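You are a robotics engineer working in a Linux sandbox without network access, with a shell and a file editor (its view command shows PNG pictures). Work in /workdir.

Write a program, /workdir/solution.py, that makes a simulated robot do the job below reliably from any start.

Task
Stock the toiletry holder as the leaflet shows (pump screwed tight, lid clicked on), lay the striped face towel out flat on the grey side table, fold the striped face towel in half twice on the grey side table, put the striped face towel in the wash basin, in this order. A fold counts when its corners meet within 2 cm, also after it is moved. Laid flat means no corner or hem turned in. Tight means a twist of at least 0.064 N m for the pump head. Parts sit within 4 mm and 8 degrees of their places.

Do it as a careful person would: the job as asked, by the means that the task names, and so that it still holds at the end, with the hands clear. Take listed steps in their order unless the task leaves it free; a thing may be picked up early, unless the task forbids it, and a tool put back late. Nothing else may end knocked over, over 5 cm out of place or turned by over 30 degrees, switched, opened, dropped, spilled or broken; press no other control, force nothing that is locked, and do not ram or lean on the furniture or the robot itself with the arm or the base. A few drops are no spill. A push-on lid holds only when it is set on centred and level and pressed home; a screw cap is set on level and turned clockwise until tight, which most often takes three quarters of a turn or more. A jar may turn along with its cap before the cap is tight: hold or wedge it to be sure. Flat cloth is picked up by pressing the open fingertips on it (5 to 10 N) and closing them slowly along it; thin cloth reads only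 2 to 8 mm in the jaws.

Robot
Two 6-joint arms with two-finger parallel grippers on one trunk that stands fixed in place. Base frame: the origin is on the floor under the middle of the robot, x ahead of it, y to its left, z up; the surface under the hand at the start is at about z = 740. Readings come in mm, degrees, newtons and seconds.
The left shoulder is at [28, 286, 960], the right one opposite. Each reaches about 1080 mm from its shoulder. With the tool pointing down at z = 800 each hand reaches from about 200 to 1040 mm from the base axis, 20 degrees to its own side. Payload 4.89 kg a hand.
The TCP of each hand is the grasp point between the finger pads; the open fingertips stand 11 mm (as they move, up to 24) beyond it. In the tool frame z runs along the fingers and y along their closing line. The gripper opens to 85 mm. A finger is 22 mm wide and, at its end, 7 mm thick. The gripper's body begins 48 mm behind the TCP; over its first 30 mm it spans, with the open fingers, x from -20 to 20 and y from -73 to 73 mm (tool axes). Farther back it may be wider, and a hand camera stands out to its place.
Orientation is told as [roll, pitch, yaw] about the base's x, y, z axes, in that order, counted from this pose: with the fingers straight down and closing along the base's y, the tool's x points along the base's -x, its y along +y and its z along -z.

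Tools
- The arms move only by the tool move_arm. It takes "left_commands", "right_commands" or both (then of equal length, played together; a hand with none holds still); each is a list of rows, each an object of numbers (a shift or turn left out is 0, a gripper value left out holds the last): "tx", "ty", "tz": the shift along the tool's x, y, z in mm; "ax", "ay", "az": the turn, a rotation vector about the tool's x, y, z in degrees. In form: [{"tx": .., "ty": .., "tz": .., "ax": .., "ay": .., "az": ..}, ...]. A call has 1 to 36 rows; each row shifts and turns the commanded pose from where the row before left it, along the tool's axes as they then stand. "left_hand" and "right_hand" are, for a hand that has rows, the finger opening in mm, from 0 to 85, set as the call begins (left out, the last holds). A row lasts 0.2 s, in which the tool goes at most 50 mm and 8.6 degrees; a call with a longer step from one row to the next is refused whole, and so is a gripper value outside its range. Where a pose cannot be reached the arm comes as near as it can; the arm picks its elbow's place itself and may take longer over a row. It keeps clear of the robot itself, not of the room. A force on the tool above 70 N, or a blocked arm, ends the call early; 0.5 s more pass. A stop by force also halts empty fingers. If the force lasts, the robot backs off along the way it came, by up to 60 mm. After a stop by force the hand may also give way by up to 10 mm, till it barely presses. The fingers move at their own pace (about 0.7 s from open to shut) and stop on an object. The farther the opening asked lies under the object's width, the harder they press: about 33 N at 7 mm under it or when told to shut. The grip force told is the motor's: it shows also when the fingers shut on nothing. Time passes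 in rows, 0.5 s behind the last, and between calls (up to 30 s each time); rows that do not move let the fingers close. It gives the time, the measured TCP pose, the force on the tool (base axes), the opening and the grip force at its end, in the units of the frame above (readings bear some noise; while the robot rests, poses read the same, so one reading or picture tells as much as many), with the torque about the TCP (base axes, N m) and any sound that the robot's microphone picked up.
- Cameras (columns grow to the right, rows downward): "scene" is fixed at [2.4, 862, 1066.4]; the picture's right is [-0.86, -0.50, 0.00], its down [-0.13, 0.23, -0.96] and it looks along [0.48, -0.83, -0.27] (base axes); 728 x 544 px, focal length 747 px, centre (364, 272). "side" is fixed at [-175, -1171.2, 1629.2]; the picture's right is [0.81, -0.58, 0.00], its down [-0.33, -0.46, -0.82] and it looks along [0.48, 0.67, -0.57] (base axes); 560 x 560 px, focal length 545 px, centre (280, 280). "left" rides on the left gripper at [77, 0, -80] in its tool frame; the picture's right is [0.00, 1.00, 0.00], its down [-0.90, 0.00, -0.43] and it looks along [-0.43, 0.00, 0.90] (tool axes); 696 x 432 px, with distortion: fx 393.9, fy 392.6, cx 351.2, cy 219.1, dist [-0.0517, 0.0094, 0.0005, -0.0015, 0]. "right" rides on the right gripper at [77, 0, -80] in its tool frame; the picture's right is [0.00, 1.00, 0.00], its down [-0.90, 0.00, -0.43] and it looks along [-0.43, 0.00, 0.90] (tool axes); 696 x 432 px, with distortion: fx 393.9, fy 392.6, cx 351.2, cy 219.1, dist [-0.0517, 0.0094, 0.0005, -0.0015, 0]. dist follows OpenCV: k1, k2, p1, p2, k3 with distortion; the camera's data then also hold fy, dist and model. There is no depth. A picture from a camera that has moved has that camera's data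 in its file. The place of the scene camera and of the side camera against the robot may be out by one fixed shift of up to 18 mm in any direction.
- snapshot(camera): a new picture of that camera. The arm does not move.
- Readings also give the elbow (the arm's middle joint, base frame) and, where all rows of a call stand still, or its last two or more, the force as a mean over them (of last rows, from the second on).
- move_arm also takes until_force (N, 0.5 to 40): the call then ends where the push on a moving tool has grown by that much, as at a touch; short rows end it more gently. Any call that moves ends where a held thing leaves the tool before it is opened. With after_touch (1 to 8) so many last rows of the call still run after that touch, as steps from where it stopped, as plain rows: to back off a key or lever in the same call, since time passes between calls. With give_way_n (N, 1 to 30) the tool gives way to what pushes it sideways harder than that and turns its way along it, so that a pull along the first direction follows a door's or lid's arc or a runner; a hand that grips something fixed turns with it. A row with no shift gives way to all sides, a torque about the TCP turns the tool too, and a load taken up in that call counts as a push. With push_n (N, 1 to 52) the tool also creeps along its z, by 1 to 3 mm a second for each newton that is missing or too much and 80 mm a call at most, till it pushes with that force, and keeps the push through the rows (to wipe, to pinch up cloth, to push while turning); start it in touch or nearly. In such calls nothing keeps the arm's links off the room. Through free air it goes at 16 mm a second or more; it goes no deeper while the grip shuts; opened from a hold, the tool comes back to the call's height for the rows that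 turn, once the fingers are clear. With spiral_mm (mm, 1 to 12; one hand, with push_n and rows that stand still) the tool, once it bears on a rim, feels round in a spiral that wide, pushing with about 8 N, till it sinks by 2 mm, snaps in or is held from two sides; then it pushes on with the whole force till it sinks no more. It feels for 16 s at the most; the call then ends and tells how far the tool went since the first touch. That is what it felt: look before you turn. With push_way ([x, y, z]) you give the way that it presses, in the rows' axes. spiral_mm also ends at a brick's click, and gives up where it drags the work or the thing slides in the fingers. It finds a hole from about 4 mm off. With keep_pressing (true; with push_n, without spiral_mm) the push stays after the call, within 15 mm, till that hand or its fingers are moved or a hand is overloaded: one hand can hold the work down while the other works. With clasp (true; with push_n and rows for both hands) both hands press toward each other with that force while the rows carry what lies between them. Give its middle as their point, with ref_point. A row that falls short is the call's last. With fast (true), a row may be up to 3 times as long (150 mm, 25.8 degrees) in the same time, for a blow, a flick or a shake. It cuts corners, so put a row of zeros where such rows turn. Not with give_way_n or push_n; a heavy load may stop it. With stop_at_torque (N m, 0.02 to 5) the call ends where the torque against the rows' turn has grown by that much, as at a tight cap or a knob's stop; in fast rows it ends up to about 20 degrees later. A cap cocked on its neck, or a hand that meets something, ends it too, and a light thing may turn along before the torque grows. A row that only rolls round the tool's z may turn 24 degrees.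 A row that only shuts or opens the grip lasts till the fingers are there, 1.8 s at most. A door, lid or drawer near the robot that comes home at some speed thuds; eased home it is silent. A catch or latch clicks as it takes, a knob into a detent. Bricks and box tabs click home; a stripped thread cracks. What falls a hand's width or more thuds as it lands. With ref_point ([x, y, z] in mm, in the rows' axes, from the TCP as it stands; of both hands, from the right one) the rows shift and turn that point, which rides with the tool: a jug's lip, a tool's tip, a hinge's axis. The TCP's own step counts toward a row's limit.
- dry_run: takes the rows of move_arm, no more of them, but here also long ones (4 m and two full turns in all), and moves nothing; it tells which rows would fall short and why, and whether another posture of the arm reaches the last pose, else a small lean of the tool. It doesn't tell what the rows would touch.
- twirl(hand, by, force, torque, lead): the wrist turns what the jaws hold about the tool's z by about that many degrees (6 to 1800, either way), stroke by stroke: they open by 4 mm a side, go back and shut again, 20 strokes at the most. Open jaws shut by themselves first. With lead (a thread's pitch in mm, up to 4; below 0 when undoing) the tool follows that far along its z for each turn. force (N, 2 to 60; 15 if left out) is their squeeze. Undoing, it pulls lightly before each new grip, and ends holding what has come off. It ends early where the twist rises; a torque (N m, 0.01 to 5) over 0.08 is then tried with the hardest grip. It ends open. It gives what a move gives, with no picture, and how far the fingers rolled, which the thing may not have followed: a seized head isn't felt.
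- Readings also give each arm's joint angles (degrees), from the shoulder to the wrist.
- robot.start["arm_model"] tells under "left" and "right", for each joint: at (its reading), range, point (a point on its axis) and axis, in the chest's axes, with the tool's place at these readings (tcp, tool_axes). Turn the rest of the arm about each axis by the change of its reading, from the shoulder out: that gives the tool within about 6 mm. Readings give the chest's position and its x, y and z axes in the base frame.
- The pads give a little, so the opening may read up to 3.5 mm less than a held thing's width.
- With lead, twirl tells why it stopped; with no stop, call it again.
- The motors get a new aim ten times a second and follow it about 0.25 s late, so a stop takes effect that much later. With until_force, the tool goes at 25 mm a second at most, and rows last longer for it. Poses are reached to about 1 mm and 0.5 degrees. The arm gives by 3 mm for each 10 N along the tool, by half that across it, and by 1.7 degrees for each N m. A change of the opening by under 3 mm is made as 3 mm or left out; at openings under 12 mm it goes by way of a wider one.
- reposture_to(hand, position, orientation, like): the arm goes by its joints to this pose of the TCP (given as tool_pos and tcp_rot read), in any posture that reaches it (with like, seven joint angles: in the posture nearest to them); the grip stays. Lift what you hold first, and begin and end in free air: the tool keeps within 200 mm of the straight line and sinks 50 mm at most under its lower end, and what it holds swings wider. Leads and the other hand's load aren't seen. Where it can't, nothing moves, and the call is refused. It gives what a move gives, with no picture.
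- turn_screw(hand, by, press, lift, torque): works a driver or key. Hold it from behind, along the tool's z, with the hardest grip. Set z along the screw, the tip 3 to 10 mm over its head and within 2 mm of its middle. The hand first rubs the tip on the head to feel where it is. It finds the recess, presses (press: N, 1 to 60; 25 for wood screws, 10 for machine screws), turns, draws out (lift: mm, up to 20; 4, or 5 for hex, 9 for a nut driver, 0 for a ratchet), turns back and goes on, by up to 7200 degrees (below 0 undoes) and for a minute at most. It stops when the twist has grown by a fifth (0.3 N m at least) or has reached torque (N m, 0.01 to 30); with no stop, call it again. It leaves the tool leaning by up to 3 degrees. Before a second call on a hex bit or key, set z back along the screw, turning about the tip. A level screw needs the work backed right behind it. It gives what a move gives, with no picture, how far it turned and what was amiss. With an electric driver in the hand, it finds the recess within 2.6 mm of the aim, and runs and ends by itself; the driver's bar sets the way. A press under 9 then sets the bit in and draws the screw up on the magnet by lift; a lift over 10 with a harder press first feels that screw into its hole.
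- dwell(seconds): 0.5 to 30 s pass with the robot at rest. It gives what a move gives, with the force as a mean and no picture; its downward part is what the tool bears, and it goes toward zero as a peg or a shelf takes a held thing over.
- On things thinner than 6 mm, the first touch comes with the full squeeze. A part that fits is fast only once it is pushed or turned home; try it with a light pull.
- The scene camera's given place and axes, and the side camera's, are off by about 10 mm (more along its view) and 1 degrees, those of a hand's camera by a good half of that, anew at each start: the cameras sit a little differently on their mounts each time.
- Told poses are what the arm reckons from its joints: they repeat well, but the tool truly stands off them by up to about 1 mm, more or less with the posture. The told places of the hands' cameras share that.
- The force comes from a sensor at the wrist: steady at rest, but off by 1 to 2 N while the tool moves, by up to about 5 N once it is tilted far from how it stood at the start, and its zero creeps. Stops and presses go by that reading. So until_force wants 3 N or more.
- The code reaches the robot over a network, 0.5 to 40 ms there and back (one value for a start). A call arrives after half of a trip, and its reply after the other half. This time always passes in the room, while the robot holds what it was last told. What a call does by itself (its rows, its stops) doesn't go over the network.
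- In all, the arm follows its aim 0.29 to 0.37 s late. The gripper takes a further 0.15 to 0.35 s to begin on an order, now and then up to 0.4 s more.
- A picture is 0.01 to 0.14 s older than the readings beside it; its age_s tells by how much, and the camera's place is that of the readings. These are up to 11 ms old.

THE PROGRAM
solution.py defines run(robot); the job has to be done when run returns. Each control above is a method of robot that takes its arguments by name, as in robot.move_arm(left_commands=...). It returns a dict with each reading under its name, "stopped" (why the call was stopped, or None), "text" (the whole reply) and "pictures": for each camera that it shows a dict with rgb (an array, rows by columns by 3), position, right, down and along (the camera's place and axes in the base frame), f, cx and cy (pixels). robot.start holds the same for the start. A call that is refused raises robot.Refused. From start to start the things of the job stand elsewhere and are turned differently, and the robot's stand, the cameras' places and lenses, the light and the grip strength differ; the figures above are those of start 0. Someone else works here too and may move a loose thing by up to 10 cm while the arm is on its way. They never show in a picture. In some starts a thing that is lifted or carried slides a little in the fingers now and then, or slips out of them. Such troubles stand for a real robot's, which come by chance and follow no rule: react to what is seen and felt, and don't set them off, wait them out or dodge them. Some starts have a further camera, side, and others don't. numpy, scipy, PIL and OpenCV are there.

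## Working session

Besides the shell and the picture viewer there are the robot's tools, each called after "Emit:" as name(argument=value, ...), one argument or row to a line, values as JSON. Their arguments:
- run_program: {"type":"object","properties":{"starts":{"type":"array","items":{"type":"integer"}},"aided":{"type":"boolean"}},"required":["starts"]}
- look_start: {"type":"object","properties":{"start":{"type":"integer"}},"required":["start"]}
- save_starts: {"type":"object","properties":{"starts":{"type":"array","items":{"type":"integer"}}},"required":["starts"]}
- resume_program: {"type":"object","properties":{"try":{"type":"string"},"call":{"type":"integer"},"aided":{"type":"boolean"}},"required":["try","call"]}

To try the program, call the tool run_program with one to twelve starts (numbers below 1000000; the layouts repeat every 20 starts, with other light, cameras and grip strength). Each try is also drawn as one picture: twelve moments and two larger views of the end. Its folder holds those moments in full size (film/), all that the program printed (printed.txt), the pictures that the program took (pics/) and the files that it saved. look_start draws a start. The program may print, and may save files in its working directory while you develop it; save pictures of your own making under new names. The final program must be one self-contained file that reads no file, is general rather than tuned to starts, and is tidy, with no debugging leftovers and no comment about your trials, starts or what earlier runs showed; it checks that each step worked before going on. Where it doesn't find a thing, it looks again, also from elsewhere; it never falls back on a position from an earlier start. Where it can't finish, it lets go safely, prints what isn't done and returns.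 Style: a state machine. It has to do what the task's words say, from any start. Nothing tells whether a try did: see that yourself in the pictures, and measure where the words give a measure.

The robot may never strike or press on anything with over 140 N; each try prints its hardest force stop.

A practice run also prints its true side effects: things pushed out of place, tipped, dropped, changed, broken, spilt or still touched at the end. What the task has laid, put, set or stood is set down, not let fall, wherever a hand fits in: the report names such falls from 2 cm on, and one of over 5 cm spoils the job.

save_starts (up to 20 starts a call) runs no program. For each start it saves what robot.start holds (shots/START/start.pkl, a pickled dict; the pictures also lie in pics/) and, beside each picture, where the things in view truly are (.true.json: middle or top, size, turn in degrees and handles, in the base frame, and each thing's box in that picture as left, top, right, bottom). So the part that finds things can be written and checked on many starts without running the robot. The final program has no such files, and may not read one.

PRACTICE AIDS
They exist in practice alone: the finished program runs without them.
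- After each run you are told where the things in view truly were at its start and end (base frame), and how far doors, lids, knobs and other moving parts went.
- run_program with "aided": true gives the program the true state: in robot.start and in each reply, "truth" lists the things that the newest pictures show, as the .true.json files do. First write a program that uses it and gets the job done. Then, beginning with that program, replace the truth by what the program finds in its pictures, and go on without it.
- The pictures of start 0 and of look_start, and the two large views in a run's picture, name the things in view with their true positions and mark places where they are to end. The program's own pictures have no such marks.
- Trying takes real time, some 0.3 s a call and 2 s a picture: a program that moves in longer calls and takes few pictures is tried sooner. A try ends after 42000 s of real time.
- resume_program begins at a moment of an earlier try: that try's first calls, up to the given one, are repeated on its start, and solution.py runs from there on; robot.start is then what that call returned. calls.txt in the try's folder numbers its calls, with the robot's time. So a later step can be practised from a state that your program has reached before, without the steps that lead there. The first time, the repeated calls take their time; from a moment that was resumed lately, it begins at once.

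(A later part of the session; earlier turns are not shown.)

```bash
cd /workdir && cat prog/60_stock.py; cat prog/50_plan.py | sed -n 1,70p; cat prog/00_head.py
```

```text
# ---------------------------------------------------------------------------------------------
# The job, as a state machine: each state does one step and returns the next state
# ---------------------------------------------------------------------------------------------

PARKED = {'left': tool_pose((450, 380, 1080)), 'right': tool_pose((420, -520, 1100))}
ROUND_VIEWS = ((-90, 10), (0, -10), (0, 45), (90, 10))
TIGHT = 0.11  # N m, well over what the task asks


def clicked(sounds):
    return 'snap' in sounds or 'click' in sounds


class Stocking:
    """The states that stock the holder, all with the left hand."""

    def __init__(self, robot):
        self.hands, self.scene = Hands(robot), Scene()
        self.arm = self.hands.arms['left']
        self.part = self.grasp = self.goal = self.origin = None
        self.holding = self.direct = False
        self.shunned = []

    def move(self, *poses, **options):
        """A move that nothing should stop."""
        stopped = self.hands.go(*poses, **options)
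        if stopped:
            raise Setback(f'the hand was stopped: {stopped}')

    def fly(self, opening=85.0, **goals):
        """Moves empty hands between poses high above the things."""
        ways = {hand: self.hands.arms[hand].sweep(self.hands.pose(hand), goal, 4) for hand, goal in goals.items()}
        if self.hands.follow(ways, step=130, twist=24, rest=2, fast=True, opening=opening):
            raise Setback('a hand was stopped on its way')

    def travel(self, goal, opening=None):
        """Brings the left hand, and the part that it holds, over everything in its way."""
        start, bodies = self.hands.pose(), self.scene.bodies(self.holding and self.part)
        points = hand_points(round(max(self.hands.width(), opening or 0) / 5) * 5)
        if self.holding:
            points = np.vstack([points, carry(inverse(self.grasp.tool), SHAPES[self.part].shell(0, 200))])
        wanted = min(15, *(bodies.gaps(carry(pose, points)).min() - 2 for pose in (start, goal)))
        count = 2 + int(max(norm(place_of(goal) - place_of(start)) / 25, norm(turn_between(start, goal)) / 12))
        for level in [0, *(max(start[2, 3], goal[2, 3]) + np.arange(0, 200, 25))]:
            first, last = (raised(pose, max(level - pose[2, 3], 0)) for pose in (start, goal))
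            way = self.arm.sweep(first, last, count)
            if all(bodies.gaps(carry(pose, points)).min() > wanted for pose in way):
                break
        way = [first] * int(first[2, 3] > start[2, 3] + 1) + way[1:-1:2] + [last] + [goal] * int(last[2, 3] > goal[2, 3] + 1)
        pace = {} if self.holding else {'step': 90, 'twist': 22, 'fast': True}
        self.move(*way, rest=2, opening=opening, **pace)
        if not self.hands.arrived(goal):
            raise Setback('the hand fell short of its goal')

    def rise(self, hand='left', height=960.0):
        pose = self.hands.pose(hand)
        if pose[2, 3] < height - 5:
            self.hands.go(raised(pose, height - pose[2, 3]), hand=hand)

    def look_round(self, centre, distance=370, stances=ROUND_VIEWS, hand='left'):
        views = []
        for yaw, pitch in stances[::-1] if self.hands.wrist(hand) > 0 else stances:
            poses = (viewpoint(centre, distance, yaw * part, pitch * part + 25 * (1 - part)) for part in (1, 0.6, 0.3, 0))
            pose = next((pose for pose in poses if self.hands.arms[hand].strain(pose) < math.inf), None)
            if pose is not None:
                self.fly(**{hand: pose})
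                views.append(self.hands.snapshot(hand))
        return views

    def map_table(self):
        scene = self.scene
        self.fly(right=raised(self.hands.pose('right'), 40))
        self.fly(right=PARKED['right'])
        views = self.look_round(vec(540, -20, TABLE_TOP), 480, [(-70, 10), (0, 10), (70, 10)])
        near_views = self.look_round(vec(470, 300, TABLE_TOP), 520, [(0, 25)])
        scene.table, _ = find_table(views + near_views)
        centre = scene.centre()
        near_views += self.look_round(centre)
        views += near_views
        self.hands.calibrate('left', views)
        scene.table, _ = find_table(views)
        scene.poses['leaflet'] = find_leaflet(views, scene.table)
        heaps = [(find_heap(views, scene.table, colour), height) for colour, height in ((GREEN, 112), (YELLOW, 70))]
        scene.heaps = [(*heap, height) for heap, height in heaps if heap]
        missing = scene.locate(near_views, centre)
        found = find_board(near_views, scene.table, scene.things())
        if found is None:
            raise Setback('the board was not found')
        scene.board, scene.poses['stand'] = found
        note('mapped', len(views), missing)
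        return 'survey' if missing else self.choose_step()

    def survey(self):
        """Looks at all the parts; for any that is not to be seen, looks from other places too."""
        self.rise()
        centre = self.scene.centre()
        views = self.look_round(centre)
        self.hands.calibrate('left', views)
        missing = self.scene.locate(views, centre)
        for x, y in ((-220, 380), (-140, 170), (-10, 345), (-200, -100)):
            if missing:
                centre = carry(self.scene.table, (x, y, 15))
                missing = self.scene.search(missing, self.look_round(centre, 330), centre)
        if missing:
            raise Setback('not found: ' + ', '.join(missing))
        self.scene.fastened &= set(self.scene.seated)
        return self.choose_step()

    def choose_step(self):
        """The state for the leaflet's first step that is not done."""
        for name in SEATS:
            self.part = name
            if name not in self.scene.seated:
                return 'take'
            if SEATS[name].travel and name not in self.scene.fastened:
                return 'screw' if name == 'pump' else 'press'
        return 'map_towel'

    def plan_shift(self, name, useful):
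        """Plans to move a part to a handy place on the board; says whether there is a way."""
        bodies, pose = self.scene.bodies(name), self.scene.poses[name]
        picks = picks_of(self.arm, bodies, name, pose, HOLDS[name] + SHIFTING_HOLDS[name], self.shunned)
        picks = list(itertools.islice(picks, 40))
        for place in handy_places(bodies, name, pose, self.scene.board) if picks else ():
            cost, grasp, goal = plan_move(self.arm, bodies, pose, picks, [place])
            if grasp and useful(place):
                self.part, self.grasp, self.goal = name, grasp, goal
                note('shift', name, round(cost, 1), grasp.width, place_of(place), round(heading(place[:3, 2])))
                return True
        return False

    def plan(self):
        """Plans to bring the part to its seat; else to a handier place; else to clear its neighbour away."""
        scene, name = self.scene, self.part
        bodies, pose = scene.bodies(name), scene.poses[name]
        seats = seat_poses(name, scene.poses[SEATS[name].parent])

        def to_seat(start):
            picks = picks_of(self.arm, bodies, name, start, HOLDS[name], self.shunned)
            return plan_move(self.arm, bodies, start, picks, seats, STARTING_TURN * (name == 'pump'))

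        cost, self.grasp, self.goal = to_seat(pose)
        self.direct = not (cost > 11 and self.plan_shift(name, lambda place: to_seat(place)[0] < min(cost - 4, 13)))
        if self.grasp is None:
            self.direct = False
            in_the_way = (other for other in SEATS if other != name and other not in scene.seated and
                          any(picks_of(self.arm, scene.bodies(name, other), name, pose, HOLDS[name] + SHIFTING_HOLDS[name])))
            if not any(self.plan_shift(other, lambda place: norm(place_of(place) - place_of(pose)) > 110)
                       for other in in_the_way):
                raise Setback(f'there is no way to take the {name}')
        note('plan', self.part, round(cost, 1), self.direct, self.grasp.width, self.grasp.opening, round(lean(pose @ self.grasp.tool)), round(lean(self.goal @ self.grasp.tool)))

    def take(self):
        """Looks at the part from close by, closes the fingers on it and lifts it."""
        self.plan()
        hands, scene, name, grasp = self.hands, self.scene, self.part, self.grasp
        before = scene.poses[name]
        self.shunned.append(before @ grasp.tool)
        self.travel(backed(before @ grasp.tool, BACK_OFF), grasp.opening)
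        if not scene.confirm(name, hands.snapshot()):
            self.shunned.pop()
            raise Setback(f'the {name} is not where it was')
        tool = scene.poses[name] @ grasp.tool
        self.move(backed(tool, 30))
        if hands.go(tool, step=5, until_force=6) and norm(place_of(hands.pose()) - place_of(tool)) > 2.5:
            raise Setback(f'the fingers met something on the way to the {name}')
        width = hands.grip(grasp.width - 8)
        note('  grip', width, hands.readings['left_grip_force'], hands.force(), carry(inverse(tool), place_of(hands.pose())))
        if not -4.5 < width - grasp.width < 3:
            raise Setback(f'the fingers did not close on the {name} as planned')
        self.origin, self.holding, hands.sounds = hands.pose(), True, ''
        scene.seated.pop(name, None)
        self.grasp = grasp._replace(tool=inverse(scene.poses.pop(name)) @ self.origin)
        self.move(raised(self.origin, BACK_OFF), step=20, rest=1)
        return 'bring' if self.direct else 'put_aside'

    def held_pose(self):
        return self.hands.pose() @ inverse(self.grasp.tool)

    def check_hold(self, view):
        """Sees whether the part has slid down in the fingers."""
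        shape, tool, expected = SHAPES[self.part], view.tool, self.held_pose()
        others, across = self.scene.things(), tool[:3, 1]
        level = unit(np.cross(across, -Z))
        axes = np.column_stack([level, across, np.cross(level, across)])
        _, share = fit(shape, expected, [view], others, (10,), (0.03, 0.03, 0.3, 0.1, 0.2, 0.1), axes)
        note('  hold', round(share, 2), self.hands.width())
        if share == OUT_OF_SIGHT or share > 0.55:
            return
        guesses = [shift(slide * axes[:, 2]) @ expected for slide in (2, 5, 8, 12)]
        pose, best = max((fit(shape, guess, [view], others, (14, 10), (0.03, 0.3, 0.3, 0.1, 0.2, 5), axes)
                          for guess in guesses), key=share_of)
        note('    moved?', round(best, 2), (axes.T @ expected[:3, :3] @ turn_between(expected, pose)).round(1), (axes.T @ (place_of(pose) - place_of(expected))).round(1))
        if best > max(share + 0.2, 0.6):
            self.grasp = self.grasp._replace(tool=inverse(pose) @ tool)

    def bring(self):
        """Carries the part over its seat, and makes sure of both."""
        hands, scene, name = self.hands, self.scene, self.part
        seat = SEATS[name]
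        seated = inverse(scene.poses[seat.parent]) @ self.goal

        def over(height):
            return scene.poses[seat.parent] @ seated @ shift(height * Z) @ self.grasp.tool

        clear = seat.depth - SHAPES[name].low[2] + 18
        self.travel(over(clear))
        view = hands.snapshot()
        self.check_hold(view)
        if not scene.confirm('bottle' if name == 'pump' else 'holder', view, [(SHAPES[name], self.held_pose())]):
            raise Setback('the holder is not where it was')
        if hands.go(over(clear), over(seat.depth + 5), step=5, until_force=5):
            raise Setback(f'the {name} met something above its seat')
        self.goal = scene.poses[seat.parent] @ seated
        return 'seat'

    def height_over_goal(self):
        return carry(inverse(self.goal), place_of(self.held_pose()))[2]

    def push(self, force, rows=3, **options):
        """Pushes the held part along its seat's axis."""
        way = self.hands.pose()[:3, :3].T @ -self.goal[:3, 2]
        return self.hands.send({'left': [STILL] * rows}, push_n=force, push_way=way.tolist(), **options)

    def seat(self):
        """Lowers the part into its seat, feeling round for it if the part stops on the rim."""
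        hands, name = self.hands, self.part
        margin = max(3, SEATS[name].depth / 3)
        touched = hands.go(self.goal @ shift(-9 * Z) @ self.grasp.tool, step=2, until_force=4)
        note('  seat', bool(touched), round(self.height_over_goal(), 1), hands.force())
        if not touched:
            raise Setback(f'the {name} found no seat')
        if self.height_over_goal() > margin and name != 'soap':
            self.push(8, spiral_mm=5)
            note('  spiral', round(self.height_over_goal(), 1), carry(inverse(self.goal), place_of(self.held_pose())), hands.force(), hands.readings['text'][:200])
            if self.height_over_goal() > margin + 1.5:
                raise Setback(f'the {name} does not go into its seat')
        if name == 'pump':
            pump = self.held_pose() @ shift(-1.5 * Z)
            hands.go(*(pump @ turn(-STARTING_TURN * part * Z) @ self.grasp.tool for part in np.linspace(0, 1, 6)))
            note('  started', hands.force(), hands.moment(), hands.readings['stopped'])
        self.release()
        self.scene.seat(name, self.scene.poses[name])
        self.shunned = []
        return 'survey'

    def release(self):
        if self.holding:
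            self.scene.poses[self.part], self.holding = self.held_pose(), False
        self.hands.grip(self.grasp.width + 10)
        self.move(backed(self.hands.pose(), BACK_OFF), step=20)

    def set_down(self, tool):
        """Lowers the held part from above the tool's pose until it rests, and lets it go."""
        self.move(raised(tool, 16), step=15)
        self.hands.go(raised(tool, -12), step=2.5, until_force=3.5)
        self.release()

    def put_aside(self):
        self.travel(raised(self.goal @ self.grasp.tool, 40))
        self.check_hold(self.hands.snapshot())
        self.set_down(self.goal @ self.grasp.tool)
        self.shunned = []
        return 'survey'

    def screw(self):
        """Turns the pump from above by half turns, so that its nozzle stays between the fingers."""
        hands, scene = self.hands, self.scene
        holder = scene.poses['holder']
        axis = frame(holder[:3, :3], carry(scene.poses['bottle'], (0, 0, 77 + finger_reach(29))))
        home = axis @ tool_pose((0, 0, 0), 90 - heading(holder[:3, 0]))
        stroke = 210 - (120 - heading(scene.poses['pump'][:3, 1])) % 180
        start = home @ turn((180 - stroke) * Z)
        self.travel(backed(start, BACK_OFF), 52)
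        if not scene.confirm('holder', hands.snapshot()):
            raise Setback('the holder is not where it was')
        if hands.go(start, step=5, until_force=6):
            raise Setback('the fingers met something on the way to the pump')
        turned, tight = 0.0, False
        while not tight and turned < 1300:
            self.move(*self.arm.sweep(hands.pose(), start, 4), twist=22, fast=True, rest=1)
            if not 25 < hands.grip(21) < 32:
                raise Setback('the fingers did not close on the collar of the pump')
            wrist = hands.wrist()
            tight = self.tighten(wrist - stroke, 10.0 if turned + stroke < 600 else 4.0)
            turned += wrist - hands.wrist()
            note('  stroke', round(turned), tight, carry(inverse(start), place_of(hands.pose())), hands.force(), hands.moment())
            hands.grip(52)
            start, stroke = home, 180
        self.move(backed(hands.pose(), BACK_OFF), step=20)
        if tight:
            scene.fastened.add('pump')
        scene.seat('pump', scene.poses['pump'] @ turn(-turned * Z))
        return 'survey' if tight else 'take'

    def tighten(self, last_wrist, pace):
        """Turns the held collar until the wrist is at an angle; says whether it got tight on the way."""
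        hands = self.hands
        zero = hands.moment()[2]
        while hands.wrist() > last_wrist + 5:
            rows = [{'az': pace}] * math.ceil((hands.wrist() - last_wrist) / pace - 0.4)
            if hands.send({'left': rows}, push_n=5, stop_at_torque=0.08) is None:
                break
            twists = []
            while len(twists) < 2 or twists[-1] > 0.04 and len(twists) < 10:
                hands.send({'left': [{'az': 3.0}]})
                twists.append(hands.moment()[2] - zero)
                note('    step', hands.wrist(), round(twists[-1], 2))
                if sum(twists[-2:]) > 2 * TIGHT:
                    return True
        return False

    def press(self):
        """Presses the lid with the fingertips on both sides of its spout, until it is heard to click."""
        hands, scene = self.hands, self.scene
        self.goal = lid = scene.poses['lid']
        bodies = scene.bodies('lid', 'beaker')
        tools = [lid @ tool_pose((0, 0, 10.8 + finger_reach(33)), yaw) for yaw in ANY_TURN]
        tool = min(tools, key=lambda tool: pose_cost(self.arm, bodies, tool, 33, 33))
        self.travel(backed(tool, 45), 33)
        if not scene.confirm('lid', hands.snapshot()):
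            raise Setback('the lid is not where it was')
        self.move(backed(tool, 12))
        if not hands.go(backed(tool, -6), step=3, until_force=4):
            raise Setback('the fingers did not find the lid')
        for force in (12, 20, 30, 40, 50):
            if not clicked(hands.sounds):
                self.push(force, 4)
                note('  press', force, hands.force(), carry(inverse(tool), place_of(hands.pose())), hands.sounds)
        self.move(backed(tool, 45), step=15, opening=38)
        if not clicked(hands.sounds):
            return 'take'
        scene.fastened.add('lid')
        scene.seat('lid', lid)
        return 'survey'

    def recover(self):
        """After a setback: puts back what the hand still holds, and draws the hand away."""
        hands = self.hands
        if self.holding and hands.width() > self.grasp.width - 4.5:
            hands.go(raised(hands.pose(), 60), step=20)
            self.travel(raised(self.origin, 45))
            self.set_down(self.origin)
        elif hands.pose()[2, 3] < 950:
            self.holding = False
            hands.grip(hands.width() + 12)
            hands.go(backed(hands.pose(), 45), step=15)
        self.holding = False
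        return 'survey' if self.scene.board is not None else 'map_table'

# ---------------------------------------------------------------------------------------------
# Planning how to take a part and where to bring it
# ---------------------------------------------------------------------------------------------

# In the leaflet's order: what a part sits on, where it is set on, how far it has gone in by then,
# the turns that look alike, and how much farther it goes when it is fastened.
Seat = collections.namedtuple('Seat', 'parent offset depth turns travel')
ANY_TURN = range(0, 360, 15)
SEATS = {
    'bottle': Seat('holder', vec(-80, 0, 8.5), 27, range(0, 360, 90), 0),
    'pump': Seat('bottle', vec(0, 0, 75.5), 7, ANY_TURN, 5.3),
    'dish': Seat('holder', vec(-5, 0, 8.5), 6, (0, 180), 0),
    'soap': Seat('dish', vec(0, 0, 12), 6, (0, 180), 0),
    'beaker': Seat('holder', vec(74, 0, 8.5), 22, ANY_TURN, 0),
    'lid': Seat('beaker', vec(0, 0, 63), 7, ANY_TURN, 1),
}

# Where a part may be held: the height on its axis, its width there, the hand's yaws and pitches about
# that point, and how far the fingertips go past it.
Hold = collections.namedtuple('Hold', 'height width yaws pitches bites')
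SLIGHT = (0, 10, -10, 20, -20, 30, -30)
STEEP = (0, 15, -15, 30, -30, 45, -45, 55, -55, 65, -65)
ACROSS = (90, -90, 75, -75, 105, -105)
HOLDS = {
    'bottle': [Hold(56, 40, range(0, 360, 90), STEEP, (12,))],
    'pump': [Hold(10, 29, ANY_TURN, STEEP, (7, 4))],
    'dish': [Hold(13, 80, (0, 180), SLIGHT, (5, 3)), Hold(13, 52, (90, 270), SLIGHT, (5, 3))],
    'soap': [Hold(13, 68, (0, 180), SLIGHT, (5, 3)), Hold(13, 42, (90, 270), SLIGHT, (5, 3))],
    'beaker': [Hold(56, 47, ANY_TURN, STEEP, (12,))],
    'lid': [Hold(6, 55, ANY_TURN, SLIGHT, (4, 2))],
}

# More holds, which will do for moving a part to a handier place.
SHIFTING_HOLDS = {
    'bottle': [Hold(38, 40, range(0, 360, 90), ACROSS, (8,))],
    'pump': [Hold(9, 29, ANY_TURN, ACROSS, (7, 4)), Hold(-18, 6, ANY_TURN, ACROSS, (7,))],
    'dish': [Hold(13, 52, (90, 270), (40, -40, 50, -50), (3,))],
    'soap': [Hold(13, width, (yaw, yaw + 180), (40, -40, 50, -50), (3,)) for width, yaw in ((68, 0), (42, 90))],
    'beaker': [Hold(35, 47, ANY_TURN, ACROSS, (8,))],
    'lid': [Hold(8, 55, ANY_TURN, (30, -30, 40, -40), (-1,))],
}

# `tool` is the tool's pose in the part's frame.
Grasp = collections.namedtuple('Grasp', 'cost tool width opening')

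BACK_OFF = 55.0
STARTING_TURN = 30.0  # the pump is turned so far on to its thread before it is let go


@functools.lru_cache(maxsize=None)
def hand_points(opening):
    """Points all over the hand, close together on the fingers."""
    points = []
    for x, y, z, hx, hy, hz, corner, _, _ in hand_shape(opening).prisms:
        step = 5 if z + hz > -12 else 14
        outline = ring(hx, hy, corner, step)[0]
        points += [outline + (x, y, level) for level in np.linspace(z - hz, z + hz, 2 + int(hz / step))]
    return np.vstack(points)


def crowding(bodies, poses, opening):
    """A cost that grows as the hand comes near the bodies; infinite where it touches one."""
    gaps = np.min([bodies.gaps(carry(pose, hand_points(round(opening)))) for pose in poses], 0)
    return math.inf if gaps.min() < 1 else np.sum(np.maximum(1 - gaps / 10, 0) ** 2) * 3


def backed(tool, distance):
    return tool @ shift(-distance * Z)

"""Stocks the toiletry holder, lays the face towel flat, folds it twice and puts it in the basin.

Lengths are in mm, angles in degrees and forces in N. A pose is a 4 x 4 matrix in the base frame.
"""
import collections
import functools
import itertools
import math

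import cv2
import numpy as np
from scipy.ndimage import gaussian_filter1d, minimum_filter1d
from scipy.optimize import least_squares
from scipy.spatial.transform import Rotation


# ---------------------------------------------------------------------------------------------
# Geometry
# ---------------------------------------------------------------------------------------------

X, Y, Z = np.eye(3)


def vec(*values):
    return np.array(values, float)


def norm(v):
    return np.linalg.norm(v, axis=-1)


def unit(v):
    return v / np.maximum(norm(v), 1e-9)[..., None]


def frame(axes=np.eye(3), origin=(0, 0, 0)):
    pose = np.eye(4)
    pose[:3, :3], pose[:3, 3] = axes, origin
    return pose


def shift(offset):
    return frame(origin=offset)


def turn(rotation_vector, about=np.zeros(3)):
    axes = cv2.Rodrigues(np.radians(np.asarray(rotation_vector, float)))[0]
    return frame(axes, about - axes @ about)


def inverse(pose):
    return frame(pose[:3, :3].T, -pose[:3, :3].T @ pose[:3, 3])


def place_of(pose):
    return pose[:3, 3]


def carry(pose, points):
    return np.asarray(points, float) @ pose[:3, :3].T + pose[:3, 3]


def turn_between(first, second):
    """The rotation vector, in the first pose's axes, that leads to the second pose's axes."""
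    return np.degrees(Rotation.from_matrix(first[:3, :3].T @ second[:3, :3]).as_rotvec())


def angle_between(u, v):
    return math.degrees(math.acos(np.clip(unit(u) @ unit(v), -1, 1)))


def heading(direction):
    return math.degrees(math.atan2(direction[1], direction[0]))


def wrapped(angle):
    return (angle + 180) % 360 - 180


def tool_pose(position, yaw=0.0, pitch=0.0):
    """With no yaw and pitch, the fingers point down and close along the base's y."""
    return shift(position) @ turn(yaw * Z) @ turn((180 + pitch) * Y)
```

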